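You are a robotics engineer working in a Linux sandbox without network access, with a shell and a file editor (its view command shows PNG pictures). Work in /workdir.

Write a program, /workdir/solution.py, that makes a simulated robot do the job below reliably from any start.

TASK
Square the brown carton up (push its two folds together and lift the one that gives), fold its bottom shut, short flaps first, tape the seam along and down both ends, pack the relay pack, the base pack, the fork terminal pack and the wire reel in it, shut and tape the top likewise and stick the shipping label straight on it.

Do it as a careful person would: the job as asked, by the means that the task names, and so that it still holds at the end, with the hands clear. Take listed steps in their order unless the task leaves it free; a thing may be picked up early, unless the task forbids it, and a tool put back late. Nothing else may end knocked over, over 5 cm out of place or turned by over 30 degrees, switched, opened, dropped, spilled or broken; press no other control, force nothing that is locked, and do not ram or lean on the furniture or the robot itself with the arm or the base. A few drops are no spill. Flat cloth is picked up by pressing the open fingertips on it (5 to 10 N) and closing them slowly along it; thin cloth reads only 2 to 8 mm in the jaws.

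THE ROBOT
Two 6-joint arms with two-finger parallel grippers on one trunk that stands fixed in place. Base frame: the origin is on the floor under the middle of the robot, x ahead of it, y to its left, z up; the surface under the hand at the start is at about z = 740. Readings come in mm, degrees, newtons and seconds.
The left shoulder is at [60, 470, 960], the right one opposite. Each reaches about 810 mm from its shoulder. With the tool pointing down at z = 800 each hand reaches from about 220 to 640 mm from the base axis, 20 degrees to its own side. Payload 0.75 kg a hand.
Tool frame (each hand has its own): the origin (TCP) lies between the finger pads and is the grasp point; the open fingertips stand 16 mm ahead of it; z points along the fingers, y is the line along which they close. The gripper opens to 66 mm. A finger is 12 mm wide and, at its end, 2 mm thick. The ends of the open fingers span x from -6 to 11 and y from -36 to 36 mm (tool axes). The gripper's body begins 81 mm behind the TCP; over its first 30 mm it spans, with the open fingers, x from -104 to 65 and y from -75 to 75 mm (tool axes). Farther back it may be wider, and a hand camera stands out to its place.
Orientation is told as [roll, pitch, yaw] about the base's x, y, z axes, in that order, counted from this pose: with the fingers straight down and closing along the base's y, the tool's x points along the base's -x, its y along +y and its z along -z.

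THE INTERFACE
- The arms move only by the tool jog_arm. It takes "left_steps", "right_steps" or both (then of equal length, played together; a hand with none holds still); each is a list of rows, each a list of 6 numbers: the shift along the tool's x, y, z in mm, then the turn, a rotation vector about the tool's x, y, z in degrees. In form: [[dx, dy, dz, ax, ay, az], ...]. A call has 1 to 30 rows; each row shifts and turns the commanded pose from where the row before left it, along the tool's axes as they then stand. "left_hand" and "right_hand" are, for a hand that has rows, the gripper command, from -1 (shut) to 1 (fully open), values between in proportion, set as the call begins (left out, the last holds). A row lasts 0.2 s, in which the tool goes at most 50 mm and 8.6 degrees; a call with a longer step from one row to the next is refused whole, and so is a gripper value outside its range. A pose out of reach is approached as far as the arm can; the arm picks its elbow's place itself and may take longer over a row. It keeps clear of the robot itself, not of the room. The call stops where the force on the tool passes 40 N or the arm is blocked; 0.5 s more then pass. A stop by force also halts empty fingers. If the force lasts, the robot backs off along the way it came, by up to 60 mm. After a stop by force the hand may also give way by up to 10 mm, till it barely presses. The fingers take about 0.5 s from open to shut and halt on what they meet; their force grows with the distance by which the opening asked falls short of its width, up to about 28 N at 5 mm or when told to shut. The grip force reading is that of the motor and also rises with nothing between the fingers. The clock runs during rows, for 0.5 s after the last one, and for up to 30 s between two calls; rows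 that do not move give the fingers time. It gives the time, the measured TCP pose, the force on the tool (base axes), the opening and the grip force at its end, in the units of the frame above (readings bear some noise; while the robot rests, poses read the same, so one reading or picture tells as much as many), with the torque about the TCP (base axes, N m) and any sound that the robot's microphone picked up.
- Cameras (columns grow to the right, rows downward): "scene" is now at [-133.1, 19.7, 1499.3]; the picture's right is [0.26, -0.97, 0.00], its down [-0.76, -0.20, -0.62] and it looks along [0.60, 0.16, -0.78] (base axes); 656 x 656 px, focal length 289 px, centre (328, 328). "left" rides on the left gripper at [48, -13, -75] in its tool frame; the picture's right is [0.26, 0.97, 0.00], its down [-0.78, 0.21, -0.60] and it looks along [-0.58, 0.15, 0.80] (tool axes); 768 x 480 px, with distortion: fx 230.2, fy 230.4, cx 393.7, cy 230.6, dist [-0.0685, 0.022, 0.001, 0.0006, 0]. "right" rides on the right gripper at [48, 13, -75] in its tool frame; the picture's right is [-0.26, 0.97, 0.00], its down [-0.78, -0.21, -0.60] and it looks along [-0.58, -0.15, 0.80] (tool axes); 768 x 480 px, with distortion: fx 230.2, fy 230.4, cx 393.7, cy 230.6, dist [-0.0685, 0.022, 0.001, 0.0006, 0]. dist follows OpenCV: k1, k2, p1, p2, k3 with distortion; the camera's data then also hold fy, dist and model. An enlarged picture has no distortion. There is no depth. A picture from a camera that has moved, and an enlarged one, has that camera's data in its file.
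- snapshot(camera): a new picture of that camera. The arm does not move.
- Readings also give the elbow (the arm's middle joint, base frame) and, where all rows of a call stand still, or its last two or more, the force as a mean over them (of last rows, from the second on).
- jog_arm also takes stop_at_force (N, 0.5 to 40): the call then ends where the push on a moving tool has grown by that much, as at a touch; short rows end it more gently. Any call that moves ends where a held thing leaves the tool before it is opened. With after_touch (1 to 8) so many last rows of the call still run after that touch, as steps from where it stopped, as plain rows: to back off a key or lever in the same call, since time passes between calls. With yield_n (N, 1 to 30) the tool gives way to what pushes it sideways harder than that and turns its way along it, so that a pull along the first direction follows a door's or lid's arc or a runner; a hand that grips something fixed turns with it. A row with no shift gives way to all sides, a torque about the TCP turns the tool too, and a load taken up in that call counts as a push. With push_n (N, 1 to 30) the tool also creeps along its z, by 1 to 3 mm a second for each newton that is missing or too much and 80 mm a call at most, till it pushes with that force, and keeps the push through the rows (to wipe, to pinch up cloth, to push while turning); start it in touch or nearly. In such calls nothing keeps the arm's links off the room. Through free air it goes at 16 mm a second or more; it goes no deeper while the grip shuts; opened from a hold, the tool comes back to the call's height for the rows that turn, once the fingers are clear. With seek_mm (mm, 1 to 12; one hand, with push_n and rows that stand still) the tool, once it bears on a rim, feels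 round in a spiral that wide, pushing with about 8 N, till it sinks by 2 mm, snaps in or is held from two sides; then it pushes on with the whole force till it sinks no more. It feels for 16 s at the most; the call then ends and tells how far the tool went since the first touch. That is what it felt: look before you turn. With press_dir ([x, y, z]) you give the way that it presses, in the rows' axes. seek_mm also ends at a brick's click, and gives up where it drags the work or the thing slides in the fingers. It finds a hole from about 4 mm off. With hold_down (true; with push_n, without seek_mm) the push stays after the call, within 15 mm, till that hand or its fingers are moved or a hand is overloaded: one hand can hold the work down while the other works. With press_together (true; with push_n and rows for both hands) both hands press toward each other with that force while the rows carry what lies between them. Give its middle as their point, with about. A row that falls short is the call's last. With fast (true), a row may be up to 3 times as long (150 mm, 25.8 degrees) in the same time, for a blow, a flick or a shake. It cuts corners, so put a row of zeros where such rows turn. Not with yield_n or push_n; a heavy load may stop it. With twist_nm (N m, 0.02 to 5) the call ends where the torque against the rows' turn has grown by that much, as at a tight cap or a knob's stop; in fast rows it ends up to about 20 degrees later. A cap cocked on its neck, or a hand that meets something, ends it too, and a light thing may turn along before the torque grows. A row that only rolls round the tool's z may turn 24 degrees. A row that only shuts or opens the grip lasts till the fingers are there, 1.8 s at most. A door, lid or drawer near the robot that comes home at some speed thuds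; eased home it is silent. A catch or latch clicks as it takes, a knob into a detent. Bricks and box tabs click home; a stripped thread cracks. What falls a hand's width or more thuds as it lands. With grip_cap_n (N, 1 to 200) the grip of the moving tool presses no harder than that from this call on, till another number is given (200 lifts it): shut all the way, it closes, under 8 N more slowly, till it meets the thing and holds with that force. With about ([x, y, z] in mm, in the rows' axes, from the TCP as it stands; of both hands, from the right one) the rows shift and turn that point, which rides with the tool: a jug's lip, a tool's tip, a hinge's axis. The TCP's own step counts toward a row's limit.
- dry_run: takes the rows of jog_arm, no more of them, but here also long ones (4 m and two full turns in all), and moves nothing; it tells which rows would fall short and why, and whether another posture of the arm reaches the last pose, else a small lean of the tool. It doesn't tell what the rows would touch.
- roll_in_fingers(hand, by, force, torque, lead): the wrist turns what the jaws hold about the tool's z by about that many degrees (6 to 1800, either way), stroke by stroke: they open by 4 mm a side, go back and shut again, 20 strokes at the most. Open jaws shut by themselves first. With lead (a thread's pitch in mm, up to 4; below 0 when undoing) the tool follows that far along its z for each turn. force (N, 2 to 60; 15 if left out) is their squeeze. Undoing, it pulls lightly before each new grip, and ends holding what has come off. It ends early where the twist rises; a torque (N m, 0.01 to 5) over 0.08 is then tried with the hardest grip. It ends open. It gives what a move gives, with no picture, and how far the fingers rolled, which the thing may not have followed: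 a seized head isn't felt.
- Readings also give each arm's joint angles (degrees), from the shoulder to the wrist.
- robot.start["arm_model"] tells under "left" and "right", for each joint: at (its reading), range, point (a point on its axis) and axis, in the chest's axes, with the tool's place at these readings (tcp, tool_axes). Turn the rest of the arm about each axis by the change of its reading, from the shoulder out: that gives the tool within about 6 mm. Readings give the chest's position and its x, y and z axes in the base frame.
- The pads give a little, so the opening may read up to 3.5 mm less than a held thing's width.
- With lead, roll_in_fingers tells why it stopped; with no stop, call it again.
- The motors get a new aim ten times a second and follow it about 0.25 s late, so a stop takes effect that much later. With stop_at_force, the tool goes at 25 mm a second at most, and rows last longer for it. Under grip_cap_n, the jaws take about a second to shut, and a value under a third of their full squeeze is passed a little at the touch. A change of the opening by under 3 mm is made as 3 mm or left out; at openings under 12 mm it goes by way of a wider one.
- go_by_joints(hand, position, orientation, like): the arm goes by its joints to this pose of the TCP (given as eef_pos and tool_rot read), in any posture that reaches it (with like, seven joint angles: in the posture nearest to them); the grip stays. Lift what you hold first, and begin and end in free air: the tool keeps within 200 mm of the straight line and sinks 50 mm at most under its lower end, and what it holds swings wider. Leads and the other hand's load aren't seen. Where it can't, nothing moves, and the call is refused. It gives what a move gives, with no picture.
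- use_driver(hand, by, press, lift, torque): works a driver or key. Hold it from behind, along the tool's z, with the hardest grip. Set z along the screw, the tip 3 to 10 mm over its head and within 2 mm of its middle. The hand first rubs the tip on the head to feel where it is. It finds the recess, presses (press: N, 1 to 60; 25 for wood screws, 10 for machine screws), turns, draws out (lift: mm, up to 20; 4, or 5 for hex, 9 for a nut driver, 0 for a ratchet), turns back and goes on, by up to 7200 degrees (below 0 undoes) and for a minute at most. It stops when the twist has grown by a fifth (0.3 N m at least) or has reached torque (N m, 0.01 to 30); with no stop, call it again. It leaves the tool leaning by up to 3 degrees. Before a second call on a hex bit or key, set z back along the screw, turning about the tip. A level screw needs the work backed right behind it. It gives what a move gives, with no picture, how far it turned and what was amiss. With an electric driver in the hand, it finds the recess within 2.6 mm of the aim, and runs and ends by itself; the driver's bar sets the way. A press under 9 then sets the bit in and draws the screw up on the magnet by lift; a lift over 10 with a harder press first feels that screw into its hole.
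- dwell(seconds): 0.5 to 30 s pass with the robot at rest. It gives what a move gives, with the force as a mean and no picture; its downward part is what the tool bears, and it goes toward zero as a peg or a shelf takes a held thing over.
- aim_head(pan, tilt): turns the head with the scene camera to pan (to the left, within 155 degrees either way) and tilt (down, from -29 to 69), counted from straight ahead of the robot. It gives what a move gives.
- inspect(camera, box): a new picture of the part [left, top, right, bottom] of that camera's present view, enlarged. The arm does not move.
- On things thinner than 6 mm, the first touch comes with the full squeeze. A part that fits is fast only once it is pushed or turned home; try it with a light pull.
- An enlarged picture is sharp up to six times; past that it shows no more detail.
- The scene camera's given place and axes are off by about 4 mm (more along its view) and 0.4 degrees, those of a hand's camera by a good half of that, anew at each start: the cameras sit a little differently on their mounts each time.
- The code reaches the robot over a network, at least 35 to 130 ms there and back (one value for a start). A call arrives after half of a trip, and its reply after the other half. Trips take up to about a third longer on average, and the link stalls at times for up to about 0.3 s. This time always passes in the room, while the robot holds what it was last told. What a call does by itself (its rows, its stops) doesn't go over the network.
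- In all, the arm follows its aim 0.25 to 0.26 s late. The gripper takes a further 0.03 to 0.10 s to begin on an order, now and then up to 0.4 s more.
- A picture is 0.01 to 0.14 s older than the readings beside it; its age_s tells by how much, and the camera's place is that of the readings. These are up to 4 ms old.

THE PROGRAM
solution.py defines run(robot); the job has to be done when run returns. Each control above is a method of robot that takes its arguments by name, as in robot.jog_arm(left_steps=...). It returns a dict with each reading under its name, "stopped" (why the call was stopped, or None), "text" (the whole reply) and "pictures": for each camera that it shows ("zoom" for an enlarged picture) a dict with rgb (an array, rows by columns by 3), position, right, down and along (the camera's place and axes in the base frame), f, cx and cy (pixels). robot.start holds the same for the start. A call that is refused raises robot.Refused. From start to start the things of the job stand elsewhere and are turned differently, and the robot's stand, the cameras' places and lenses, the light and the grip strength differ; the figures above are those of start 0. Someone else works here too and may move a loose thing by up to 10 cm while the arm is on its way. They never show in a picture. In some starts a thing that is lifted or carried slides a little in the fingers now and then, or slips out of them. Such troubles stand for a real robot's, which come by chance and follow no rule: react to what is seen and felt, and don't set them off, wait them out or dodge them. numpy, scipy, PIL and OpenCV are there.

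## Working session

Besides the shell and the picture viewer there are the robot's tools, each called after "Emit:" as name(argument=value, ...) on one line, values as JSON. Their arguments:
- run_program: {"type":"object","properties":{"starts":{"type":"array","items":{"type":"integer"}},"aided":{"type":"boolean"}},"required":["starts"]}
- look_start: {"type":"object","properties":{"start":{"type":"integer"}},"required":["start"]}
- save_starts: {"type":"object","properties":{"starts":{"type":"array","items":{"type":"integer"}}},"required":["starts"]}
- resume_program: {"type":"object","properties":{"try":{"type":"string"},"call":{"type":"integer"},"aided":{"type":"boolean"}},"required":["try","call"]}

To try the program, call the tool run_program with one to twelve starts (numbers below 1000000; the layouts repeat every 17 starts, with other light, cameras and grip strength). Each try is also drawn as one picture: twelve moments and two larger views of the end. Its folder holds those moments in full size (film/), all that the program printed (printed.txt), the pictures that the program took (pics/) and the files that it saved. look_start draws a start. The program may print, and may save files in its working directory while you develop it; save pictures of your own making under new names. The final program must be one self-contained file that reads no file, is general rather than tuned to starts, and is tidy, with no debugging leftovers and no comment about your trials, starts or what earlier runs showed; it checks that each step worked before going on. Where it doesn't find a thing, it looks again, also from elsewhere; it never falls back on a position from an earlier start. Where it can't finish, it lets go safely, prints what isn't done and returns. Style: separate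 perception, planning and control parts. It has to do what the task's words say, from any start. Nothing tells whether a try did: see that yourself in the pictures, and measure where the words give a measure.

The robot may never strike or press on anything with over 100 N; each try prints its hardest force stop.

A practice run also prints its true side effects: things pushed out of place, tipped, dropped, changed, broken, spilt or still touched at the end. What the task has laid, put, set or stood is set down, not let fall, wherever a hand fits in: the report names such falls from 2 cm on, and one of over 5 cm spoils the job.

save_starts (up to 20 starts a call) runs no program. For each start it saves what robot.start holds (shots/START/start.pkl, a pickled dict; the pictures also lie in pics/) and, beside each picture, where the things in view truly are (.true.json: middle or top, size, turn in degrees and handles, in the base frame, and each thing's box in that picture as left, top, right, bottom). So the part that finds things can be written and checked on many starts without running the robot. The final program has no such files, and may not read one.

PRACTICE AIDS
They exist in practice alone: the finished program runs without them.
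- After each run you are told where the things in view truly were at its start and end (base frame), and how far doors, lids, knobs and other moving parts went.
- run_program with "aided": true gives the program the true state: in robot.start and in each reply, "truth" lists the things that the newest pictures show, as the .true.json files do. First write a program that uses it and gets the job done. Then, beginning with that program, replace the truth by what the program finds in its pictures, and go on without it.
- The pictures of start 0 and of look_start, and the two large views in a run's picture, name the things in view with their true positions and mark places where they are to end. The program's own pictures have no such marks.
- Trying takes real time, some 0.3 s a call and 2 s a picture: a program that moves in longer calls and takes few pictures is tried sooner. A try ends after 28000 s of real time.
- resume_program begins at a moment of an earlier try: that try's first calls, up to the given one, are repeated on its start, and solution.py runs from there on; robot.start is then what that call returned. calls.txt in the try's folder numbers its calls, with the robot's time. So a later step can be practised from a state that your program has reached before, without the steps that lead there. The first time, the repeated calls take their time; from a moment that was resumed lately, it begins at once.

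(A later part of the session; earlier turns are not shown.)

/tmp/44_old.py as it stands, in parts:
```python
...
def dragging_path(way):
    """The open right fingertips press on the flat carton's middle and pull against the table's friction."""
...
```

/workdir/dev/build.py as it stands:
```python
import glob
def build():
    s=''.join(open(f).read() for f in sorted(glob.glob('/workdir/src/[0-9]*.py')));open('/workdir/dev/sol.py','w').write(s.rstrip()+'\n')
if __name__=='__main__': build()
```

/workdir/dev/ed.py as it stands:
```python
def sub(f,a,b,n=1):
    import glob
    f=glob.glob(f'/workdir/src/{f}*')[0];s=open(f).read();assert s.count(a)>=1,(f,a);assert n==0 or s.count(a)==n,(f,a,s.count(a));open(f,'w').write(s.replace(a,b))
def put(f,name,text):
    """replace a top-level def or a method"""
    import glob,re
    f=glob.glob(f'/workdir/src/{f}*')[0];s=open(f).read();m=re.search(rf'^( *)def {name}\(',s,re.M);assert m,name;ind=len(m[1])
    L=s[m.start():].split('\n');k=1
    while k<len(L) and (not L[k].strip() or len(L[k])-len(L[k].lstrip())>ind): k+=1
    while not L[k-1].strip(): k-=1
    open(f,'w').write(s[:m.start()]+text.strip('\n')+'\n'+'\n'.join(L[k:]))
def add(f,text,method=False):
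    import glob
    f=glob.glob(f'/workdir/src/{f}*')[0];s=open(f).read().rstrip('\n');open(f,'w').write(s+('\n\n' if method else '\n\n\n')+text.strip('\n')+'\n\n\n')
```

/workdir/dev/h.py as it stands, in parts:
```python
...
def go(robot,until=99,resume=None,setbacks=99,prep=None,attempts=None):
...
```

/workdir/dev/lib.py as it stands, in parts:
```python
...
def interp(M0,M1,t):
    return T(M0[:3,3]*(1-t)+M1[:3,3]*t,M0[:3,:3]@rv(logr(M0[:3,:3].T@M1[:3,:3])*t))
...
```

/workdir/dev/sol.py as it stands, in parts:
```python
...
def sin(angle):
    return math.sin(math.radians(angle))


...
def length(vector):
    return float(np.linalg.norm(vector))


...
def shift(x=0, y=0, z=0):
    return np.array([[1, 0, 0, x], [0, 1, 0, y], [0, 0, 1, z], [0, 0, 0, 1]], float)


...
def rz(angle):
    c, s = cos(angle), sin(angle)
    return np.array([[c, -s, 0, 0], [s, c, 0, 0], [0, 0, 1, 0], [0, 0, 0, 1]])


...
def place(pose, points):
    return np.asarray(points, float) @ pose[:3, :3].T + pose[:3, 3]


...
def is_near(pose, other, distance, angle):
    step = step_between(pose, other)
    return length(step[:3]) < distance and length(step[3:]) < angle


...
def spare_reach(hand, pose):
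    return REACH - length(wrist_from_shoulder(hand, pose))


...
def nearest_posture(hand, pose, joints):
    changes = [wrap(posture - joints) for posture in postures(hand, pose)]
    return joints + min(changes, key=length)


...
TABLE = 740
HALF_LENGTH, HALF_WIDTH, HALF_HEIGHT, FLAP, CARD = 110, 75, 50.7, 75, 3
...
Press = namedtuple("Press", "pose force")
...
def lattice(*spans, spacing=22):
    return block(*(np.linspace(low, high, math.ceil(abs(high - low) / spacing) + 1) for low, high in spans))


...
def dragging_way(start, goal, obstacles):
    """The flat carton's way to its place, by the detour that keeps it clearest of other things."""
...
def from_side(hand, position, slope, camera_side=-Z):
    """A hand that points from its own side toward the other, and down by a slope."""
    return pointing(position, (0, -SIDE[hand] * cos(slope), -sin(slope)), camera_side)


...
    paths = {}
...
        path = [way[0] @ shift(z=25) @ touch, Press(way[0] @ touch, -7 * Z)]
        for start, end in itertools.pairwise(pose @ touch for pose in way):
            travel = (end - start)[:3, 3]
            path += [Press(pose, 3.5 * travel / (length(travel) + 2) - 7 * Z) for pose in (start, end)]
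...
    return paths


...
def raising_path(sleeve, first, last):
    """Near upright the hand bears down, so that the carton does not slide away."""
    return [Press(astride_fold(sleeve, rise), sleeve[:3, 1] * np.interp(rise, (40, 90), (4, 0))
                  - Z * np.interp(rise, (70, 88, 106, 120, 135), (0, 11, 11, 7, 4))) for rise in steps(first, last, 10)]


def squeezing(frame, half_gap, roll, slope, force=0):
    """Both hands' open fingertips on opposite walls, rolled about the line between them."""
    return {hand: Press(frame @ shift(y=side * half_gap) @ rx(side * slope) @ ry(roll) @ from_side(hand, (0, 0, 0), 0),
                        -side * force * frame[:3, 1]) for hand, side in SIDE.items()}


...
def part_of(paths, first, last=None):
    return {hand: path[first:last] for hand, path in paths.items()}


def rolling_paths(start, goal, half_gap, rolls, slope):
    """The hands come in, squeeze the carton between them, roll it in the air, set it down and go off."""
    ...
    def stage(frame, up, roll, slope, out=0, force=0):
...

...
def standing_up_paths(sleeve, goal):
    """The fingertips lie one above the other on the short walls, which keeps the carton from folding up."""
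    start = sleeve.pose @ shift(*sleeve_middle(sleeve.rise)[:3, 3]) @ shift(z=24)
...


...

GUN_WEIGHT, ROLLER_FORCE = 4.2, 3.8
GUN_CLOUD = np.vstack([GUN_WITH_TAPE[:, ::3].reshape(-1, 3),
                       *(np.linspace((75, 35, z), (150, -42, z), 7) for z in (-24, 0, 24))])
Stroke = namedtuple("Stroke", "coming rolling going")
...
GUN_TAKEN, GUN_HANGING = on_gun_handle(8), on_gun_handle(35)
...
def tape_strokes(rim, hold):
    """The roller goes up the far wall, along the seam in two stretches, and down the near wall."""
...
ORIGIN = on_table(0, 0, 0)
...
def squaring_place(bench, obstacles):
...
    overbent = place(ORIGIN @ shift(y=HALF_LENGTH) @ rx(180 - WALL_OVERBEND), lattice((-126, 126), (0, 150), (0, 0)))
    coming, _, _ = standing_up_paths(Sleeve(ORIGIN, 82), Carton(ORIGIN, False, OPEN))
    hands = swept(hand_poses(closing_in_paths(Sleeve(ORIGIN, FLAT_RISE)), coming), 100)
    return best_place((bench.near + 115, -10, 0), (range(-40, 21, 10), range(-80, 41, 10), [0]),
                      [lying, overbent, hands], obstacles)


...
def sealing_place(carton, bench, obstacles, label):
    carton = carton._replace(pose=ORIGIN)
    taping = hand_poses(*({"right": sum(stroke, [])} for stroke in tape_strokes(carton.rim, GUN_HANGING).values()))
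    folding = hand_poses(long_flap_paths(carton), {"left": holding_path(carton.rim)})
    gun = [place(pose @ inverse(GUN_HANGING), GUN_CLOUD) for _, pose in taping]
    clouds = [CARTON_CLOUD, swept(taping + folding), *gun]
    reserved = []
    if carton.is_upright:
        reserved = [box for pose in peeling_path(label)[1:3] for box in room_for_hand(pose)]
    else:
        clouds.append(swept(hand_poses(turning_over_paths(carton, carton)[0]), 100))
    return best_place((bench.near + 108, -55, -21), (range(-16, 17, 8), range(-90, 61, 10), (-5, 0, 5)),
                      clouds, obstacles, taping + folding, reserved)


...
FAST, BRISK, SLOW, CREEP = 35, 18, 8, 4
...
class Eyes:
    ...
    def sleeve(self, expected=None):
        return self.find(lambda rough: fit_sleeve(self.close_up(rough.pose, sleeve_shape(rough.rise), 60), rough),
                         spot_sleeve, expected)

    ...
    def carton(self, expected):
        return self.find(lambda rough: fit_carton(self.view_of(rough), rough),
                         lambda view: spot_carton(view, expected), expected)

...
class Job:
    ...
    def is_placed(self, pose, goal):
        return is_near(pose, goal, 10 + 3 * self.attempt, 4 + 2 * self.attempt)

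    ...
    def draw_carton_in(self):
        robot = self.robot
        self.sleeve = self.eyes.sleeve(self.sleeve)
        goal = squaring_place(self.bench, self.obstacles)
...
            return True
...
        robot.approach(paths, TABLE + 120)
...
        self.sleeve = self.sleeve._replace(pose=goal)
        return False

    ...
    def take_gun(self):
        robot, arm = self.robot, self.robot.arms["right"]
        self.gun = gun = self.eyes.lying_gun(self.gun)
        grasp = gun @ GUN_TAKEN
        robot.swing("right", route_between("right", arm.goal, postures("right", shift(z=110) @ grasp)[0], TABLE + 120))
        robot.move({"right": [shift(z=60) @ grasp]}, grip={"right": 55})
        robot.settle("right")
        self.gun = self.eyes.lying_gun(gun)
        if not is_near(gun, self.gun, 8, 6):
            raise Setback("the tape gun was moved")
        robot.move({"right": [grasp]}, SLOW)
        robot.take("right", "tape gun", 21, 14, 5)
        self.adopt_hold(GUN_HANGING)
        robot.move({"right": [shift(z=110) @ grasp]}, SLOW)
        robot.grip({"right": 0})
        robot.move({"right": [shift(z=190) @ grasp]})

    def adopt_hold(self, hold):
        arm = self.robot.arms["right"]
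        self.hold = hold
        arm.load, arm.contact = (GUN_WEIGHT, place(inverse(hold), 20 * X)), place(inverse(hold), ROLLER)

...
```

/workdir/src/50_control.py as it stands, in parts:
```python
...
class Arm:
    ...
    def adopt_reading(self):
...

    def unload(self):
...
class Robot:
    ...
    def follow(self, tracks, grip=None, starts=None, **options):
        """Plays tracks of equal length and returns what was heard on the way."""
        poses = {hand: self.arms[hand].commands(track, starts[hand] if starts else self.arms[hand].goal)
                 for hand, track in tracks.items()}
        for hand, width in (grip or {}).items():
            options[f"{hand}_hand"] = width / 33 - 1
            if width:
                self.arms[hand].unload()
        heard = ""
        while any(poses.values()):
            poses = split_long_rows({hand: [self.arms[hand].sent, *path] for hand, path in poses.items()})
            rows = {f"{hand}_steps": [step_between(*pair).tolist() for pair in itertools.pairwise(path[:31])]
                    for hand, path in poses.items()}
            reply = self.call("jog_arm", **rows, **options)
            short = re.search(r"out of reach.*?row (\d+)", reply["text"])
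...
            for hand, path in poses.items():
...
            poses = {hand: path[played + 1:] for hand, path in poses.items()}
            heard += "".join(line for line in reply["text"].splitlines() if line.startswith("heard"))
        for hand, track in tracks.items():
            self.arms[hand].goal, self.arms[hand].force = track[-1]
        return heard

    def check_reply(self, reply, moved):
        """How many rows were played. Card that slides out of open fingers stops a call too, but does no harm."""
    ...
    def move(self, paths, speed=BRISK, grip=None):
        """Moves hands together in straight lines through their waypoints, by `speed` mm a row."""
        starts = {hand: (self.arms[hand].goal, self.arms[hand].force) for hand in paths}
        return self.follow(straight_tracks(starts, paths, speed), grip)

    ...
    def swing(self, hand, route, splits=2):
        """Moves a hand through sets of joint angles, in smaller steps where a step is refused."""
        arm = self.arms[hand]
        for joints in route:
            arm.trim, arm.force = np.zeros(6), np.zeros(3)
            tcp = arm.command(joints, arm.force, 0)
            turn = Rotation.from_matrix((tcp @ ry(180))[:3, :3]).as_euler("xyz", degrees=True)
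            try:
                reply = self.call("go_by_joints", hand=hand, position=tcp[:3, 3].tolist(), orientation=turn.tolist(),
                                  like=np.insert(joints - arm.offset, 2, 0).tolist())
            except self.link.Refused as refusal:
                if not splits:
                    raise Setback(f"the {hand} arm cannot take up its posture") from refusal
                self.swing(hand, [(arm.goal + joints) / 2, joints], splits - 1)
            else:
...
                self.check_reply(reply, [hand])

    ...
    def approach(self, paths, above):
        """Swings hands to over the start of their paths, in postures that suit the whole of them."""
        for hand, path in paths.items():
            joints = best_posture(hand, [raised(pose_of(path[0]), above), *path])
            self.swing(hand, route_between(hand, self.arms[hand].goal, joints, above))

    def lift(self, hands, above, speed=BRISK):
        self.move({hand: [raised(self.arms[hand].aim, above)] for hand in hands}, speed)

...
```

```bash
cd /workdir; python3 - <<'E'
import sys;sys.path.insert(0,'dev')
from ed import *
sub('50','''            for hand, path in poses.items():
                self.arms[hand].sent = path[:31][-1]
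            played = self.check_reply(reply, tracks)
''','''            short = re.search(r"out of reach.*?row (\\d+)", reply["text"])
            played = int(short[1]) if short else 30
            for hand, path in poses.items():
                self.arms[hand].sent = path[:played + 1][-1]
            played = min(played, self.check_reply(reply, tracks))
''')
sub('50','''        shortfalls = np.float64(re.findall(r"short by ([\\d.]+) mm and ([\\d.]+)", reply["text"]))
        if stop or (shortfalls > 6).any():''','''        for hand, *shortfall in re.findall(r"(left|right) hand out of.*?short by ([\\d.]+) mm and ([\\d.]+)", reply["text"]):
            self.arms[hand].fallen_short += max(map(float, shortfall))
        if stop or any(self.arms[hand].fallen_short > 8 for hand in moved):''')
sub('50','''        self.goal, self.force, self.sent = self.joints, np.zeros(3), self.tcp
''','''        self.goal, self.force, self.sent, self.fallen_short = self.joints, np.zeros(3), self.tcp, 0
''')
sub('50','arm.goal, arm.sent = joints, tcp','arm.goal, arm.sent, arm.fallen_short = joints, tcp, 0')
put('44','dragging_path','''def dragging_paths(way):
    """Open fingertips press on the flat carton and pull against the table's friction; two hands also turn it truly."""
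    touches = {"left": from_side("left", (0, 50, 9), 70), "right": from_side("right", (0, -190, 10), 75)}
    if spare_reach("left", way[0] @ touches["left"]) < 0:
        touches = {"right": from_side("right", (0, -75, 9), 75)}
    paths = {}
    for hand, touch in touches.items():
        path = [way[0] @ shift(z=25) @ touch, Press(way[0] @ touch, -7 * Z)]
        for start, end in itertools.pairwise(pose @ touch for pose in way):
            travel = (end - start)[:3, 3]
            path += [Press(pose, 3.5 * travel / (length(travel) + 2) - 7 * Z) for pose in (start, end)]
        paths[hand] = path + [way[-1] @ shift(z=25) @ touch]
    return paths
''')
sub('60','''        path = dragging_path(dragging_way(self.sleeve.pose, goal, self.obstacles))
        robot.approach({"right": path}, TABLE + 120)
        robot.move({"right": path[:1]}, grip={"right": 66})
        robot.move({"right": path}, SLOW)
        robot.lift(["right"], TABLE + 150)
''','''        paths = dragging_paths(dragging_way(self.sleeve.pose, goal, self.obstacles))
        robot.approach(paths, TABLE + 120)
        robot.move(part_of(paths, 0, 1), grip=dict.fromkeys(paths, 66))
        robot.move(paths, SLOW)
        robot.lift(paths, TABLE + 150)
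''')
sub('60','''        if self.is_placed(self.sleeve.pose, goal):
''','''        if is_near(self.sleeve.pose, goal, 8 + 2 * self.attempt, 2 + self.attempt):
''')
sub('44','np.interp(rise, (70, 90, 110, 135), (0, 6, 6, 3))','np.interp(rise, (70, 88, 106, 120, 135), (0, 11, 11, 7, 4))')
sub('44','''        return squeezing(frame @ shift(z=up), half_gap + out, roll, slope, force)''','''        return squeezing(frame @ shift(z=up), half_gap + out + 30 * sin(slope) * abs(sin(roll)), roll, slope, force)''')
sub('44','''@ shift(z=22)
    return rolling_paths(start, goal.middle @ rz(90) @ shift(22), HALF_LENGTH + CARD + 1, (-90, 0), 0)''','''@ shift(z=24)
    return rolling_paths(start, goal.middle @ rz(90) @ shift(24), HALF_LENGTH + CARD + 1, (-90, 0), 11)''')
sub('48','''    lying = place(ORIGIN, np.vstack([lattice((-128, 128), (-262, 112), (8, 8)), lattice((-128, 128), (-113, 113), (70, 70))]))''',
'''    lying = place(ORIGIN, np.vstack([lattice((-128, 128), (-262, 112), (8, 8)), lattice((-128, 128), (-245, 113), (70, 70))]))''')
sub('48','''({"right": part} for part in tape_run(carton.rim, GUN_HANGING, 0))''','''({"right": sum(stroke, [])} for stroke in tape_strokes(carton.rim, GUN_HANGING).values())''')
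E
python3 dev/build.py; cat dev/fake.py; export OMP_NUM_THREADS=1; (python3 dev/fake.py 0 1 2 3 4 5 6 7 8 & python3 dev/fake.py 9 10 11 12 13 14 15 16; wait) 2>&1 | cut -c1-220 | tail -40
```

```text
"""kinematic dry run of the whole job on all layouts"""
from ts import *
import traceback
from multiprocessing import Pool
def one(s):
    b,label,gun,flat,items=layout(s);log={};cur=['']
    class L: start=pickle.load(open(f'/workdir/shots/{s}/start.pkl','rb'))
    job=Job(L);R=job.robot;E=job.eyes
    def where():
        f=sys._getframe()
        while not isinstance(f.f_locals.get('self'),Job): f=f.f_back
        return f'{cur[0]}.{f.f_code.co_name}:{f.f_lineno}'
    def note(k,v): k=where()+k;log[k]=min(log.get(k,99),round(v))
    def check(h,j):
        P=hand_pose(h,j);c=clearance([P],hand_cloud(40),job.fixed[:2]+job.fixed[4:])
        if c<8 and 'label' not in where(): note(h[0]+' clr',c)
    def follow(tracks,grip=None,starts=None,**o):
        for h,w in (grip or {}).items():
            R.arms[h].opening=max(w,3)
            if w: R.arms[h].unload()
        for h,t in tracks.items():
            a=R.arms[h];J=np.array([a.goal]+[j for j,_ in t]);a.goal,a.force=t[-1];a.read_joints=a.goal
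            if sys._getframe(1).f_code.co_name=='move' and np.abs(J[:,4]).min()<9: note(h[0]+' q5',np.abs(J[:,4]).min())
            m=min(map(joint_margin,J))
            if m<10: note(h[0]+' lim',m)
            for j in J[::3]: check(h,j)
        return 'rip'
    def swing(h,route,splits=2):
        a=R.arms[h]
        for j in route:
            for k in np.linspace(a.goal,j,8): check(h,k)
            a.goal=a.read_joints=j;a.force=np.zeros(3)
    def take(h,*a,**k): R.arms[h].taken_at=R.arms[h].goal
    R.follow,R.swing,R.take,R.wait=follow,swing,take,lambda s:0
    for a in R.arms.values(): a.goal=a.read_joints=PARKED
    job.bench,job.label,job.gun,job.sleeve,job.items=b,label,gun,Sleeve(flat,2),items
    E.item=lambda n,g,c,e:Thing(e,ITEMS[n].size);E.sleeve=E.carton=E.lying_gun=E.fed_label=lambda e:e;E.close_up=E.view_of=lambda *a:0;E.is_label_fed=lambda l:False
    sol.fit_held_gun=lambda v,r:r;sol.has_given=lambda *a:1;sol.tape_gaps=lambda *a:0;sol.fit_stuck_label=lambda v,c:c.rim@LABEL_PLACE
    o=''
    for i,(name,step,n) in enumerate(job.steps()):
        if not i: continue
        cur[0]=i
        try:
            for job.attempt in range(n):
                if step(): break
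            else: o+=f' EXHAUSTED {name}'
        except Setback as e: o+=f' FAIL {name}: {e} '+' '.join(f'{f.name}:{f.lineno}' for f in traceback.extract_tb(e.__traceback__)[1:3]);break
    return f'{s}{o} '+' | '.join(f'{k}={v}' for k,v in log.items())
if __name__=='__main__':
    for r in Pool(4).imap(one,[int(a) for a in sys.argv[1:]] or range(17)): print(r[:420])
Traceback (most recent call last):
  File "/workdir/dev/fake.py", line 2, in <module>
    from ts import *
  File "/workdir/dev/ts.py", line 1, in <module>
    from d import *
  File "/workdir/dev/d.py", line 15, in <module>
    if os.path.exists('/workdir/v/a.png'): os.remove('/workdir/v/a.png')
                                           ~~~~~~~~~^^^^^^^^^^^^^^^^^^^^
FileNotFoundError: [Errno 2] No such file or directory: '/workdir/v/a.png'
multiprocessing.pool.RemoteTraceback: 
"""
Traceback (most recent call last):
  File "/workdir/dev/fake.py", line 45, in one
    if step(): break
       ~~~~^^
  File "/workdir/dev/sol.py", line 2041, in tape
    self.adopt_hold(self.seen_hold(place(gun_beside(carton), ROLLER)))
                    ~~~~~~~~~~~~~~^^^^^^^^^^^^^^^^^^^^^^^^^^^^^^^^^^^
  File "/workdir/dev/sol.py", line 2074, in seen_hold
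    robot.sweep("right", postures("right", showing_gun(roller, robot.mounts["scene"]) @ self.hold)[0])
                                                               ~~~~~~~~~~~~^^^^^^^^^
KeyError: 'scene'
"""

The above exception was the direct cause of the following exception:

Traceback (most recent call last):
  File "/workdir/dev/fake.py", line 50, in <module>
    for r in Pool(4).imap(one,[int(a) for a in sys.argv[1:]] or range(17)): print(r[:420])
             ~~~~~~~~~~~~^^^^^^^^^^^^^^^^^^^^^^^^^^^^^^^^^^^^^^^^^^^^^^^^^
KeyError: 'scene'
```

```bash
cd /workdir; sed -i "s/job=Job(L);R=job.robot;E=job.eyes/job=Job(L);R=job.robot;E=job.eyes;R.mounts['scene']=shift(-133,0,1499)/" dev/fake.py; export OMP_NUM_THREADS=1; time python3 dev/fake.py 2>&1 | cut -c1-260 | tail -40
```

```text
0 
1 
2 
3 
4 1.make_room:1883r clr=-5
5 
6 
7 
8 
9 
10 
11 
12 
13 
14 
15 
16 
real	2m56.891s
user	5m31.411s
sys	0m9.855s
```

```bash
cd /workdir; sed -n 1883p dev/sol.py; python3 - <<'E'
import sys;sys.path.insert(0,'dev')
from ed import *
sub('60','''        self.adopt_hold(GUN_HANGING)
''','''        arm.taken_at = nearest_posture("right", gun @ shift(-GUN_CREEP) @ GUN_TAKEN, arm.goal)
        self.adopt_hold(GUN_HANGING)
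''')
sub('46','GUN_WEIGHT, ROLLER_FORCE = 4.2, 3.8\n','GUN_WEIGHT, ROLLER_FORCE = 4.2, 3.8\nGUN_CREEP = 13  # It is set down head first and slides forward as it levels out.\n')
E
python3 dev/build.py; cat > solution.py <<'E'
import sys;sys.path.insert(0,'/workdir/dev')
import h
def run(robot): h.go(robot,setbacks=5)
E
```

```text
                robot.move({hand: path[:-2]})
```

Emit:
run_program(starts=[102,110,113,114,116,118,120,123], aided=true)

```text
start 102: the program ran to its end; ended at 1218 s after 530 calls; force stops 0; side effects: none; picture: runs/101_start102/film.png
truly, at the start (base frame, mm): brown carton middle [361.0, -85.0, 742.0], turned -67.0 degrees; relay pack middle [320.0, 122.0, 759.0], turned -98.0 degrees; brown carton inside top [320.0, -102.0, 818.0], turned -67.0 degrees; base pack middle [351.0, 351.0, 757.0], turned 75.0 degrees; fork terminal pack middle [435.0, 147.0, 755.0], turned -51.0 degrees; wire reel middle [389.0, 238.0, 758.0], turned 102.0 degrees; shipping label middle [569.0, 158.0, 815.0], turned -100.0 degrees; brown carton back wall middle [419.0, -223.0, 751.0], turned to 178.0 degrees (shut 90.0, open 0.0); brown carton back bottom flap middle [337.0, -257.0, 751.0], turned to 0.0 degrees (shut 90.0, open 0.0); brown carton back top flap middle [501.0, -189.0, 751.0], turned to 0.0 degrees (shut 90.0, open 0.0); brown carton left wall middle [348.0, -52.0, 748.0], turned to 2.0 degrees (shut 90.0, open 0.0); brown carton front bottom flap middle [279.0, -119.0, 742.0], turned to 0.0 degrees (shut 90.0, open 0.0); brown carton left bottom flap middle [269.0, -85.0, 748.0], turned to 0.0 degrees (shut 90.0, open 0.0); brown carton front top flap middle [443.0, -51.0, 742.0], turned to 0.0 degrees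 (shut 90.0, open 0.0); brown carton left top flap middle [426.0, -20.0, 748.0], turned to 0.0 degrees (shut 90.0, open 0.0); label feeder middle [595.0, 154.0, 777.0], turned -100.0 degrees
truly, at the end (base frame, mm): brown carton middle [305.0, -128.0, 792.0], turned 162.0 degrees; base pack middle [365.0, -74.0, 765.0], turned -19.0 degrees; fork terminal pack middle [335.0, -30.0, 796.0], turned 163.0 degrees; wire reel middle [313.0, -90.0, 800.0], turned -5.0 degrees; shipping label middle [336.0, -31.0, 845.0], turned -109.0 degrees; red tape gun middle [455.0, -500.0, 769.0], turned 8.0 degrees
truly, parts that move: brown carton back wall turns from 90 (shut) to 0 (open) degrees: 178 at the start, 45 to 178 on the way, 90.9 at the end; brown carton back bottom flap turns from 90 (shut) to 0 (open) degrees: 0 at the start, -1.4 to 90.3 on the way, 90 at the end; brown carton back top flap turns from 90 (shut) to 0 (open) degrees: 0 at the start, -73.4 to 90.3 on the way, 90.3 at the end; brown carton left wall turns from 90 (shut) to 0 (open) degrees: 2 at the start, 2 to 135 on the way, 89.1 at the end; brown carton front bottom flap turns from 90 (shut) to 0 (open) degrees: 0 at the start, -2.1 to 90.4 on the way, 90 at the end; brown carton left bottom flap turns from 90 (shut) to 0 (open) degrees: 0 at the start, 0 to 145.8 on the way, 89.7 at the end; brown carton front top flap turns from 90 (shut) to 0 (open) degrees: 0 at the start, -72.9 to 90.3 on the way, 90.2 at the end; brown carton left top flap turns from 90 (shut) to 0 (open) degrees: 0 at the start, -0.2 to 138.9 on the way, 90 at the end
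setback 370 the reel is not seen as expected pack:2166 take_item:1866 find_item:1856
DONE
0:0, 1:81,92,105,116, 2:122,129, 3:130,156, 4:157, 5:169,189, 6:190,203, 7:204,216, 8:217,272, 9:275, 10:289,309, 11:310,324, 12:326,339, 13:341,354, 14:356,374,397, 15:399,415, 16:416,429, 17:430,442, 18:443,498, 19:501, 20:519, end 530 1260s

start 110: the program ran to its end; ended at 541 s after 269 calls; force stops 5, the hardest at 40 N; side effects: spares bases is still touched; picture: runs/101_start110/film.png
truly, at the start (base frame, mm): brown carton middle [481.0, -288.0, 742.0], turned -61.0 degrees; relay pack middle [367.0, -64.0, 759.0], turned -46.0 degrees; brown carton inside top [442.0, -309.0, 818.0], turned -61.0 degrees; base pack middle [334.0, 59.0, 757.0], turned 152.0 degrees; fork terminal pack middle [491.0, -82.0, 755.0], turned -110.0 degrees; wire reel middle [426.0, 81.0, 758.0], turned -173.0 degrees; shipping label middle [606.0, -61.0, 815.0], turned -92.0 degrees; brown carton left bottom flap middle [390.0, -298.0, 748.0], turned to 0.0 degrees (shut 90.0, open 0.0); brown carton front bottom flap middle [403.0, -331.0, 742.0], turned to 0.0 degrees (shut 90.0, open 0.0); brown carton left wall middle [464.0, -257.0, 748.0], turned to 2.0 degrees (shut 90.0, open 0.0); brown carton back bottom flap middle [475.0, -462.0, 751.0], turned to 0.0 degrees (shut 90.0, open 0.0); brown carton left top flap middle [539.0, -216.0, 748.0], turned to 0.0 degrees (shut 90.0, open 0.0); brown carton back wall middle [553.0, -419.0, 751.0], turned to 178.0 degrees (shut 90.0, open 0.0); brown carton front top flap middle [559.0, -245.0, 742.0], turned to 0.0 degrees (shut 90.0, open 0.0); brown carton back top flap middle [631.0, -376.0, 751.0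], turned to -0.0 degrees (shut 90.0, open 0.0); red tape gun middle [510.0, -655.0, 769.0], turned 13.0 degrees
truly, at the end (base frame, mm): brown carton middle [409.0, 44.0, 742.0], turned -94.0 degrees; relay pack middle [504.0, 234.0, 759.0], turned -90.0 degrees; brown carton inside top [364.0, 47.0, 818.0], turned -94.0 degrees; base pack middle [414.0, 186.0, 757.0], turned 92.0 degrees; fork terminal pack middle [594.0, 230.0, 755.0], turned 90.0 degrees; wire reel middle [313.0, 230.0, 758.0], turned -173.0 degrees; shipping label middle [606.0, -61.0, 815.0], turned -92.0 degrees; brown carton left wall middle [412.0, 94.0, 788.0], turned to 34.7 degrees (shut 90.0, open 0.0); brown carton right wall middle [398.0, -128.0, 785.0], turned to 34.7 degrees (shut 90.0, open 0.0); brown carton left top flap middle [497.0, 88.0, 788.0], turned to 0.0 degrees (shut 90.0, open 0.0); brown carton back wall middle [401.0, -79.0, 831.0], turned to 145.3 degrees (shut 90.0, open 0.0); brown carton right bottom flap middle [313.0, -123.0, 785.0], turned to -0.0 degrees (shut 90.0, open 0.0); brown carton right top flap middle [483.0, -133.0, 785.0], turned to -0.0 degrees (shut 90.0, open 0.0); brown carton left bottom flap middle [327.0, 99.0, 788.0], turned to 0.0 degrees (shut 90.0, open 0.0); brown carton back bottom flap middle [312.0, -73.0, 831.0], turned to 0.0 degrees (shut 90.0, open 0.0); brown carton back top flap middle [490.0, -84.0, 831.0], turned to 0.0 degrees (shut 90.0, open 0.0)
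truly, parts that move: brown carton left bottom flap turns from 90 (shut) to 0 (open) degrees: 0 at the start, 0 to 0 on the way, 0 at the end; brown carton front bottom flap turns from 90 (shut) to 0 (open) degrees: 0 at the start, 0 to 0.2 on the way, 0.2 at the end; brown carton left wall turns from 90 (shut) to 0 (open) degrees: 2 at the start, 2 to 84 on the way, 34.7 at the end; brown carton back bottom flap turns from 90 (shut) to 0 (open) degrees: 0 at the start, 0 to 0 on the way, 0 at the end; brown carton left top flap turns from 90 (shut) to 0 (open) degrees: 0 at the start, 0 to 0 on the way, 0 at the end; brown carton back wall turns from 90 (shut) to 0 (open) degrees: 178 at the start, 96 to 178 on the way, 145.3 at the end; brown carton front top flap turns from 90 (shut) to 0 (open) degrees: 0 at the start, 0 to 0.1 on the way, 0.1 at the end; brown carton back top flap turns from 90 (shut) to 0 (open) degrees: -0 at the start, -0 to -0 on the way, 0 at the end
setback 160 the left arm cannot take up its posture draw_carton_in:1901 approach:1670 swing:1638
setback 209 a hand did not get along its way square_up:1912 lift_fold:1926 move:1609
setback 223 a hand did not get along its way square_up:1912 lift_fold:1926 move:1609
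setback 237 a hand did not get along its way square_up:1912 lift_fold:1926 move:1609
setback 252 a hand did not get along its way square_up:1912 lift_fold:1926 move:1609
setback 266 a hand did not get along its way square_up:1912 lift_fold:1926 move:1609
GAVE UP squaring the carton up 
0:0, 1:79,91,103,114,131,145, 2:151,157,168,174, 3:175,201,217,231,245,260, end 266 504s

start 113: the program ran to its end; ended at 938 s after 448 calls; force stops 0; side effects: none; picture: runs/101_start113/film.png
truly, at the start (base frame, mm): brown carton middle [383.0, -163.0, 742.0], turned -88.0 degrees; relay pack middle [385.0, 180.0, 759.0], turned -170.0 degrees; brown carton inside top [338.0, -165.0, 818.0], turned -88.0 degrees; base pack middle [305.0, 193.0, 757.0], turned -1.0 degrees; fork terminal pack middle [342.0, 51.0, 755.0], turned -112.0 degrees; wire reel middle [492.0, 17.0, 758.0], turned 99.0 degrees; shipping label middle [509.0, 136.0, 815.0], turned -75.0 degrees; brown carton back wall middle [387.0, -313.0, 751.0], turned to 178.0 degrees (shut 90.0, open 0.0); brown carton left wall middle [382.0, -128.0, 748.0], turned to 2.0 degrees (shut 90.0, open 0.0); brown carton back top flap middle [476.0, -310.0, 751.0], turned to 0.0 degrees (shut 90.0, open 0.0); brown carton front top flap middle [472.0, -161.0, 742.0], turned to 0.0 degrees (shut 90.0, open 0.0); label feeder middle [534.0, 143.0, 777.0], turned -75.0 degrees; brown carton left top flap middle [467.0, -126.0, 748.0], turned to 0.0 degrees (shut 90.0, open 0.0); brown carton back bottom flap middle [298.0, -316.0, 751.0], turned to 0.0 degrees (shut 90.0, open 0.0); brown carton front bottom flap middle [294.0, -166.0, 742.0], turned to 0.0 degrees (shut 90.0, open 0.0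); brown carton left bottom flap middle [297.0, -131.0, 748.0], turned to 0.0 degrees (shut 90.0, open 0.0)
truly, at the end (base frame, mm): brown carton middle [315.0, -81.0, 794.0], turned 177.0 degrees; relay pack middle [294.0, -6.0, 766.0], turned 178.0 degrees; brown carton inside top [319.0, -4.0, 749.0], turned 177.0 degrees; base pack middle [367.0, -12.0, 765.0], turned 178.0 degrees; fork terminal pack middle [327.0, 25.0, 798.0], turned 177.0 degrees; wire reel middle [562.0, 312.0, 758.0], turned -170.0 degrees; shipping label middle [509.0, 136.0, 815.0], turned -75.0 degrees; red tape gun middle [512.0, -606.0, 769.0], turned 12.0 degrees
truly, parts that move: brown carton back wall turns from 90 (shut) to 0 (open) degrees: 178 at the start, 45 to 178 on the way, 89.1 at the end; brown carton left wall turns from 90 (shut) to 0 (open) degrees: 2 at the start, 2 to 135 on the way, 90.9 at the end; brown carton back top flap turns from 90 (shut) to 0 (open) degrees: 0 at the start, -72.8 to 2.3 on the way, -41.7 at the end; brown carton front top flap turns from 90 (shut) to 0 (open) degrees: 0 at the start, -74.4 to 6 on the way, -42.5 at the end; brown carton left top flap turns from 90 (shut) to 0 (open) degrees: 0 at the start, -0.8 to 0 on the way, -0.8 at the end; brown carton back bottom flap turns from 90 (shut) to 0 (open) degrees: 0 at the start, -1.7 to 89.3 on the way, 89.3 at the end; brown carton front bottom flap turns from 90 (shut) to 0 (open) degrees: 0 at the start, -9.5 to 90.3 on the way, 90.1 at the end; brown carton left bottom flap turns from 90 (shut) to 0 (open) degrees: 0 at the start, 0 to 144.1 on the way, 89.8 at the end
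setback 146 the left arm cannot take up its posture draw_carton_in:1901 approach:1670 swing:1638
setback 385 the carton is not seen as expected pack:2160 is_packed:2149 see_carton:1956
setback 400 the carton is not seen as expected pack:2160 is_packed:2149 see_carton:1956
setback 422 the carton is not seen as expected pack:2160 is_packed:2149 see_carton:1956
setback 435 the carton is not seen as expected pack:2160 is_packed:2149 see_carton:1956
setback 444 the carton is not seen as expected pack:2160 is_packed:2149 see_carton:1956
GAVE UP packing the fork terminal pack 
0:0, 1:81,93,104,116,131, 2:137,143,154,160, 3:161,187, 4:188, 5:202,223, 6:224,238, 7:239,251, 8:252,307, 9:310, 10:322,343, 11:344,360, 12:362,376,389, 13:391,400,413,426,435, end 444 972s

start 114: the program ran to its end; ended at 1366 s after 581 calls; force stops 0; side effects: none; picture: runs/101_start114/film.png
truly, at the start (base frame, mm): brown carton middle [362.0, -249.0, 742.0], turned -81.0 degrees; relay pack middle [332.0, -56.0, 759.0], turned -85.0 degrees; brown carton inside top [318.0, -256.0, 818.0], turned -81.0 degrees; base pack middle [356.0, 39.0, 757.0], turned -93.0 degrees; fork terminal pack middle [455.0, -35.0, 755.0], turned -87.0 degrees; wire reel middle [327.0, 144.0, 758.0], turned 130.0 degrees; shipping label middle [527.0, 74.0, 815.0], turned -89.0 degrees; brown carton back top flap middle [472.0, -384.0, 751.0], turned to 0.0 degrees (shut 90.0, open 0.0); brown carton back wall middle [384.0, -398.0, 751.0], turned to 178.0 degrees (shut 90.0, open 0.0); label feeder middle [553.0, 74.0, 777.0], turned -89.0 degrees; brown carton back bottom flap middle [296.0, -411.0, 751.0], turned to 0.0 degrees (shut 90.0, open 0.0); brown carton front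 top flap middle [450.0, -236.0, 742.0], turned to 0.0 degrees (shut 90.0, open 0.0); brown carton left top flap middle [440.0, -202.0, 748.0], turned to 0.0 degrees (shut 90.0, open 0.0); brown carton left wall middle [356.0, -215.0, 748.0], turned to 2.0 degrees (shut 90.0, open 0.0); brown carton front bottom flap middle [274.0, -263.0, 742.0], turned to 0.0 degrees (shut 90.0, open 0.0); brown carton left bottom flap middle [272.0, -227.0, 748.0], turned to 0.0 degrees (shut 90.0, open 0.0)
truly, at the end (base frame, mm): brown carton middle [301.0, -127.0, 792.0], turned 156.0 degrees; relay pack middle [307.0, -46.0, 765.0], turned -22.0 degrees; base pack middle [371.0, -80.0, 764.0], turned 156.0 degrees; fork terminal pack middle [347.0, -36.0, 797.0], turned 156.0 degrees; wire reel middle [316.0, -95.0, 800.0], turned 16.0 degrees; shipping label middle [345.0, -28.0, 845.0], turned -113.0 degrees; red tape gun middle [446.0, -630.0, 769.0], turned -9.0 degrees
truly, parts that move: brown carton back top flap turns from 90 (shut) to 0 (open) degrees: 0 at the start, -73.1 to 89.9 on the way, 89.9 at the end; brown carton back wall turns from 90 (shut) to 0 (open) degrees: 178 at the start, 45 to 178 on the way, 89.7 at the end; brown carton back bottom flap turns from 90 (shut) to 0 (open) degrees: 0 at the start, -0.1 to 90.3 on the way, 90 at the end; brown carton front top flap turns from 90 (shut) to 0 (open) degrees: 0 at the start, -73 to 90.3 on the way, 90.2 at the end; brown carton left top flap turns from 90 (shut) to 0 (open) degrees: 0 at the start, -0.5 to 138.8 on the way, 89.9 at the end; brown carton left wall turns from 90 (shut) to 0 (open) degrees: 2 at the start, 2 to 135 on the way, 90.3 at the end; brown carton front bottom flap turns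 from 90 (shut) to 0 (open) degrees: 0 at the start, -3.5 to 90.3 on the way, 90 at the end; brown carton left bottom flap turns from 90 (shut) to 0 (open) degrees: 0 at the start, 0 to 147.5 on the way, 89.7 at the end
setback 159 the left arm cannot take up its posture draw_carton_in:1901 approach:1670 swing:1638
setback 367 something slipped from the fingers pack:2167 move:1609 follow:1581
DONE
0:0, 1:79,91,103,116,132,144, 2:150,156,167,173, 3:174,202, 4:203, 5:217,237, 6:238,252, 7:253,265, 8:266,319, 9:322, 10:335,355, 11:356,371,386, 12:388,405, 13:407,426, 14:428,444, 15:446,462, 16:463,477, 17:478,491, 18:492,544, 19:547, 20:567, end 578 1331s

start 116: the program ran to its end; ended at 1347 s after 581 calls; force stops 0; side effects: none; picture: runs/101_start116/film.png
truly, at the start (base frame, mm): brown carton middle [362.0, -291.0, 742.0], turned -64.0 degrees; relay pack middle [309.0, -97.0, 759.0], turned 89.0 degrees; brown carton inside top [322.0, -311.0, 818.0], turned -64.0 degrees; base pack middle [318.0, 149.0, 757.0], turned 12.0 degrees; fork terminal pack middle [416.0, -7.0, 755.0], turned 121.0 degrees; wire reel middle [526.0, 81.0, 758.0], turned -66.0 degrees; shipping label middle [573.0, -49.0, 815.0], turned -95.0 degrees; brown carton left bottom flap middle [271.0, -297.0, 748.0], turned to 0.0 degrees (shut 90.0, open 0.0); brown carton front bottom flap middle [282.0, -330.0, 742.0], turned to 0.0 degrees (shut 90.0, open 0.0); brown carton left wall middle [347.0, -260.0, 748.0], turned to 2.0 degrees (shut 90.0, open 0.0); brown carton back bottom flap middle [348.0, -465.0, 751.0], turned to 0.0 degrees (shut 90.0, open 0.0); brown carton back wall middle [428.0, -426.0, 751.0], turned to 178.0 degrees (shut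 90.0, open 0.0); brown carton left top flap middle [423.0, -223.0, 748.0], turned to 0.0 degrees (shut 90.0, open 0.0); brown carton front top flap middle [442.0, -252.0, 742.0], turned to 0.0 degrees (shut 90.0, open 0.0); label feeder middle [599.0, -51.0, 777.0], turned -95.0 degrees; brown carton back top flap middle [508.0, -387.0, 751.0], turned to 0.0 degrees (shut 90.0, open 0.0)
truly, at the end (base frame, mm): brown carton middle [307.0, -146.0, 792.0], turned 156.0 degrees; base pack middle [374.0, -98.0, 765.0], turned -24.0 degrees; fork terminal pack middle [351.0, -51.0, 797.0], turned -23.0 degrees; wire reel middle [319.0, -108.0, 800.0], turned -176.0 degrees; shipping label middle [346.0, -50.0, 845.0], turned -114.0 degrees; red tape gun middle [438.0, -722.0, 769.0], turned 29.0 degrees
truly, parts that move: brown carton left bottom flap turns from 90 (shut) to 0 (open) degrees: 0 at the start, 0 to 147.3 on the way, 89.7 at the end; brown carton front bottom flap turns from 90 (shut) to 0 (open) degrees: 0 at the start, 0 to 90.3 on the way, 90 at the end; brown carton left wall turns from 90 (shut) to 0 (open) degrees: 2 at the start, 2 to 135 on the way, 89.3 at the end; brown carton back bottom flap turns from 90 (shut) to 0 (open) degrees: 0 at the start, -0.4 to 90.3 on the way, 90 at the end; brown carton back wall turns from 90 (shut) to 0 (open) degrees: 178 at the start, 45 to 178 on the way, 90.7 at the end; brown carton left top flap turns from 90 (shut) to 0 (open) degrees: 0 at the start, -0.4 to 138.8 on the way, 90 at the end; brown carton front top flap turns from 90 (shut) to 0 (open) degrees: 0 at the start, -72.4 to 90.3 on the way, 90.3 at the end; brown carton back top flap turns from 90 (shut) to 0 (open) degrees: 0 at the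 start, -73.8 to 90.3 on the way, 90.3 at the end
setback 144 the left arm cannot take up its posture draw_carton_in:1901 approach:1670 swing:1638
setback 265 the long flaps are not held down tape:2043 hold_flaps_shut:2092
DONE
0:0, 1:80,91,104,116,129, 2:135,141,152,158, 3:159,185, 4:186, 5:198,218, 6:219,233, 7:234,246, 8:247,281,337, 9:340, 10:353,373, 11:374,389, 12:391,407, 13:409,423, 14:425,440, 15:442,458, 16:459,473, 17:474,486, 18:487,541, 19:544, 20:566, end 577 1394s

start 118: the program ran to its end; ended at 2204 s after 917 calls; force stops 0; side effects: none; picture: runs/101_start118/film.png
truly, at the start (base frame, mm): brown carton middle [352.0, -179.0, 742.0], turned -93.0 degrees; relay pack middle [304.0, 82.0, 759.0], turned -95.0 degrees; brown carton inside top [308.0, -177.0, 818.0], turned -93.0 degrees; base pack middle [403.0, 233.0, 757.0], turned 103.0 degrees; fork terminal pack middle [414.0, 15.0, 755.0], turned 156.0 degrees; wire reel middle [525.0, 138.0, 758.0], turned -33.0 degrees; shipping label middle [514.0, 19.0, 815.0], turned -89.0 degrees; label feeder middle [540.0, 19.0, 777.0], turned -89.0 degrees; brown carton left wall middle [354.0, -144.0, 748.0], turned to 2.0 degrees (shut 90.0, open 0.0); brown carton left top flap middle [439.0, -149.0, 748.0], turned to 0.0 degrees (shut 90.0, open 0.0); brown carton back wall middle [345.0, -329.0, 751.0], turned to 178.0 degrees (shut 90.0, open 0.0); brown carton front top flap middle [441.0, -184.0, 742.0], turned to 0.0 degrees (shut 90.0, open 0.0); brown carton left bottom flap middle [269.0, -140.0, 748.0], turned to 0.0 degrees (shut 90.0, open 0.0); brown carton front bottom flap middle [264.0, -175.0, 742.0], turned to 0.0 degrees (shut 90.0, open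 0.0); brown carton back top flap middle [433.0, -334.0, 751.0], turned to 0.0 degrees (shut 90.0, open 0.0); brown carton back bottom flap middle [256.0, -325.0, 751.0], turned to 0.0 degrees (shut 90.0, open 0.0)
truly, at the end (base frame, mm): brown carton middle [288.0, -140.0, 792.0], turned 158.0 degrees; base pack middle [349.0, -88.0, 765.0], turned -21.0 degrees; wire reel middle [318.0, -96.0, 806.0], turned 158.0 degrees; shipping label middle [514.0, 19.0, 815.0], turned -89.0 degrees; red tape gun middle [396.0, -547.0, 769.0], turned 13.0 degrees
truly, parts that move: brown carton left wall turns from 90 (shut) to 0 (open) degrees: 2 at the start, 2 to 135 on the way, 89.1 at the end; brown carton left top flap turns from 90 (shut) to 0 (open) degrees: 0 at the start, -1.1 to 138.8 on the way, 90 at the end; brown carton back wall turns from 90 (shut) to 0 (open) degrees: 178 at the start, 45 to 178 on the way, 90.9 at the end; brown carton front top flap turns from 90 (shut) to 0 (open) degrees: 0 at the start, -72.6 to 90.3 on the way, 90.3 at the end; brown carton left bottom flap turns from 90 (shut) to 0 (open) degrees: 0 at the start, 0 to 142.6 on the way, 89.7 at the end; brown carton front bottom flap turns from 90 (shut) to 0 (open) degrees: 0 at the start, 0 to 90.3 on the way, 90 at the end; brown carton back top flap turns from 90 (shut) to 0 (open) degrees: 0 at the start, -72.7 to 90.3 on the way, 90.2 at the end; brown carton back bottom flap turns from 90 (shut) to 0 (open) degrees: 0 at the start, -0.4 to 90.3 on the way, 90 at the end
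setback 145 the left arm cannot take up its posture draw_carton_in:1901 approach:1670 swing:1638
setback 270 the long flaps are not held down tape:2043 hold_flaps_shut:2092
setback 459 something slipped from the fingers pack:2167 move:1609 follow:1581
GAVE UP taping the top it did not come out right
0:0, 1:81,92,107,119,130, 2:136,142,153,159, 3:160,185, 4:186, 5:201,221, 6:222,236, 7:237,249, 8:250,286,341,396, 9:399, 10:412,432, 11:433,448, 12:450,463,476, 13:478,501, 14:503,518, 15:527,543, 16:544,557, 17:558,570, 18:571,623,680,742,799,859, end 914 2464s

start 120: the program ran to its end; ended at 1304 s after 558 calls; force stops 0; side effects: none; picture: runs/101_start120/film.png
truly, at the start (base frame, mm): brown carton middle [414.0, -168.0, 742.0], turned -78.0 degrees; relay pack middle [311.0, 44.0, 759.0], turned -142.0 degrees; brown carton inside top [371.0, -177.0, 818.0], turned -78.0 degrees; base pack middle [291.0, 203.0, 757.0], turned -17.0 degrees; fork terminal pack middle [425.0, 63.0, 755.0], turned -165.0 degrees; wire reel middle [409.0, 227.0, 758.0], turned 12.0 degrees; shipping label middle [531.0, 107.0, 815.0], turned -103.0 degrees; brown carton back wall middle [445.0, -315.0, 751.0], turned to 178.0 degrees (shut 90.0, open 0.0); brown carton left wall middle [407.0, -134.0, 748.0], turned to 2.0 degrees (shut 90.0, open 0.0); brown carton back bottom flap middle [358.0, -333.0, 751.0], turned to 0.0 degrees (shut 90.0, open 0.0); brown carton front bottom flap middle [327.0, -186.0, 742.0], turned to 0.0 degrees (shut 90.0, open 0.0); brown carton left bottom flap middle [324.0, -151.0, 748.0], turned to 0.0 degrees (shut 90.0, open 0.0); brown carton back top flap middle [532.0, -297.0, 751.0], turned to 0.0 degrees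 (shut 90.0, open 0.0); brown carton front top flap middle [501.0, -150.0, 742.0], turned to 0.0 degrees (shut 90.0, open 0.0); brown carton left top flap middle [490.0, -117.0, 748.0], turned to 0.0 degrees (shut 90.0, open 0.0); label feeder middle [557.0, 102.0, 777.0], turned -103.0 degrees
truly, at the end (base frame, mm): brown carton middle [312.0, -135.0, 792.0], turned 160.0 degrees; base pack middle [379.0, -81.0, 764.0], turned 160.0 degrees; fork terminal pack middle [354.0, -35.0, 797.0], turned 160.0 degrees; wire reel middle [324.0, -98.0, 800.0], turned -99.0 degrees; shipping label middle [351.0, -34.0, 845.0], turned -110.0 degrees; red tape gun middle [465.0, -509.0, 769.0], turned 11.0 degrees
truly, parts that move: brown carton back wall turns from 90 (shut) to 0 (open) degrees: 178 at the start, 45 to 178 on the way, 90.3 at the end; brown carton left wall turns from 90 (shut) to 0 (open) degrees: 2 at the start, 2 to 135 on the way, 89.7 at the end; brown carton back bottom flap turns from 90 (shut) to 0 (open) degrees: 0 at the start, 0 to 90.3 on the way, 90 at the end; brown carton front bottom flap turns from 90 (shut) to 0 (open) degrees: 0 at the start, -1.2 to 90.3 on the way, 90 at the end; brown carton left bottom flap turns from 90 (shut) to 0 (open) degrees: 0 at the start, 0 to 145.6 on the way, 89.7 at the end; brown carton back top flap turns from 90 (shut) to 0 (open) degrees: 0 at the start, -72.4 to 89.8 on the way, 89.8 at the end; brown carton front top flap turns from 90 (shut) to 0 (open) degrees: 0 at the start, -72.9 to 90.3 on the way, 90.2 at the end; brown carton left top flap turns from 90 (shut) to 0 (open) degrees: 0 at the start, -1 to 138.8 on the way, 89.9 at the end
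setback 87 the wire reel is not between the fingers make_room:1883 take_item:1869 take:1663
setback 155 the left arm cannot take up its posture draw_carton_in:1901 approach:1670 swing:1638
DONE
0:0, 1:81,91,105,118,129,140, 2:146,152,163,169, 3:170,195, 4:196, 5:210,230, 6:231,245, 7:246,258, 8:259,318, 9:321, 10:335,355, 11:356,370, 12:372,387, 13:389,404, 14:406,420, 15:422,438, 16:439,453, 17:454,466, 18:467,524, 19:527, 20:544, end 555 1336s

start 123: the program ran to its end; ended at 386 s after 198 calls; force stops 0; side effects: none; picture: runs/101_start123/film.png
truly, at the start (base frame, mm): brown carton middle [414.0, -238.0, 742.0], turned -99.0 degrees; relay pack middle [636.0, -118.0, 759.0], turned 175.0 degrees; brown carton inside top [370.0, -230.0, 818.0], turned -99.0 degrees; base pack middle [348.0, 24.0, 757.0], turned -43.0 degrees; fork terminal pack middle [461.0, -66.0, 755.0], turned -109.0 degrees; wire reel middle [461.0, 164.0, 758.0], turned -27.0 degrees; shipping label middle [587.0, 10.0, 815.0], turned -91.0 degrees; brown carton back wall middle [389.0, -386.0, 751.0], turned to 178.0 degrees (shut 90.0, open 0.0); brown carton back top flap middle [477.0, -400.0, 751.0], turned to 0.0 degrees (shut 90.0, open 0.0); brown carton left wall middle [419.0, -203.0, 748.0], turned to 2.0 degrees (shut 90.0, open 0.0); brown carton front top flap middle [501.0, -252.0, 742.0], turned to 0.0 degrees (shut 90.0, open 0.0); brown carton left top flap middle [503.0, -217.0, 748.0], turned to 0.0 degrees (shut 90.0, open 0.0); brown carton back bottom flap middle [301.0, -371.0, 751.0], turned to 0.0 degrees (shut 90.0, open 0.0); brown carton front bottom flap middle [326.0, -223.0, 742.0], turned to 0.0 degrees (shut 90.0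, open 0.0); brown carton left bottom flap middle [336.0, -189.0, 748.0], turned to 0.0 degrees (shut 90.0, open 0.0); label feeder middle [613.0, 10.0, 777.0], turned -91.0 degrees
truly, at the end (base frame, mm): brown carton middle [414.0, -238.0, 742.0], turned -99.0 degrees; relay pack middle [638.0, -120.0, 759.0], turned 173.0 degrees; brown carton inside top [370.0, -230.0, 818.0], turned -99.0 degrees; base pack middle [403.0, 274.0, 757.0], turned -90.0 degrees; fork terminal pack middle [492.0, 279.0, 755.0], turned -91.0 degrees; wire reel middle [316.0, 277.0, 758.0], turned -28.0 degrees; shipping label middle [587.0, 10.0, 815.0], turned -91.0 degrees; label feeder middle [613.0, 10.0, 777.0], turned -91.0 degrees; brown carton left top flap middle [503.0, -217.0, 748.0], turned to 0.0 degrees (shut 90.0, open 0.0); brown carton front top flap middle [501.0, -252.0, 742.0], turned to 0.0 degrees (shut 90.0, open 0.0); brown carton left wall middle [419.0, -203.0, 748.0], turned to 2.0 degrees (shut 90.0, open 0.0); carton leaflet middle [805.0, -340.0, 873.0], turned -95.0 degrees; brown carton left bottom flap middle [336.0, -189.0, 748.0], turned to 0.0 degrees (shut 90.0, open 0.0); brown carton back top flap middle [477.0, -400.0, 751.0], turned to 0.0 degrees (shut 90.0, open 0.0); brown carton front bottom flap middle [326.0, -223.0, 742.0], turned to 0.0 degrees (shut 90.0, open 0.0); brown carton back wall middle [389.0, -386.0, 751.0], turned to 178.0 degrees (shut 90.0, open 0.0)
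truly, parts that move: brown carton back wall turns from 90 (shut) to 0 (open) degrees: 178 at the start, 178 to 178 on the way, 178 at the end; brown carton back top flap turns from 90 (shut) to 0 (open) degrees: 0 at the start, 0 to 0 on the way, 0 at the end; brown carton left wall turns from 90 (shut) to 0 (open) degrees: 2 at the start, 2 to 2 on the way, 2 at the end; brown carton front top flap turns from 90 (shut) to 0 (open) degrees: 0 at the start, 0 to 0 on the way, 0 at the end; brown carton left top flap turns from 90 (shut) to 0 (open) degrees: 0 at the start, 0 to 0 on the way, 0 at the end; brown carton back bottom flap turns from 90 (shut) to 0 (open) degrees: 0 at the start, 0 to 0 on the way, 0 at the end; brown carton front bottom flap turns from 90 (shut) to 0 (open) degrees: 0 at the start, 0 to 0 on the way, 0 at the end; brown carton left bottom flap turns from 90 (shut) to 0 (open) degrees: 0 at the start, 0 to 0 on the way, 0 at the end
setback 97 something slipped from the fingers make_room:1884 move:1609 follow:1581
setback 151 something slipped from the fingers make_room:1884 move:1609 follow:1581
setback 162 something slipped from the fingers make_room:1884 move:1609 follow:1581
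setback 174 something slipped from the fingers make_room:1884 move:1609 follow:1581
setback 186 something slipped from the fingers make_room:1884 move:1609 follow:1581
setback 198 something slipped from the fingers make_room:1884 move:1609 follow:1581
GAVE UP making room for the carton 
0:0, 1:79,90,101,113,126,139,155,166,178,190, end 198 394s
```

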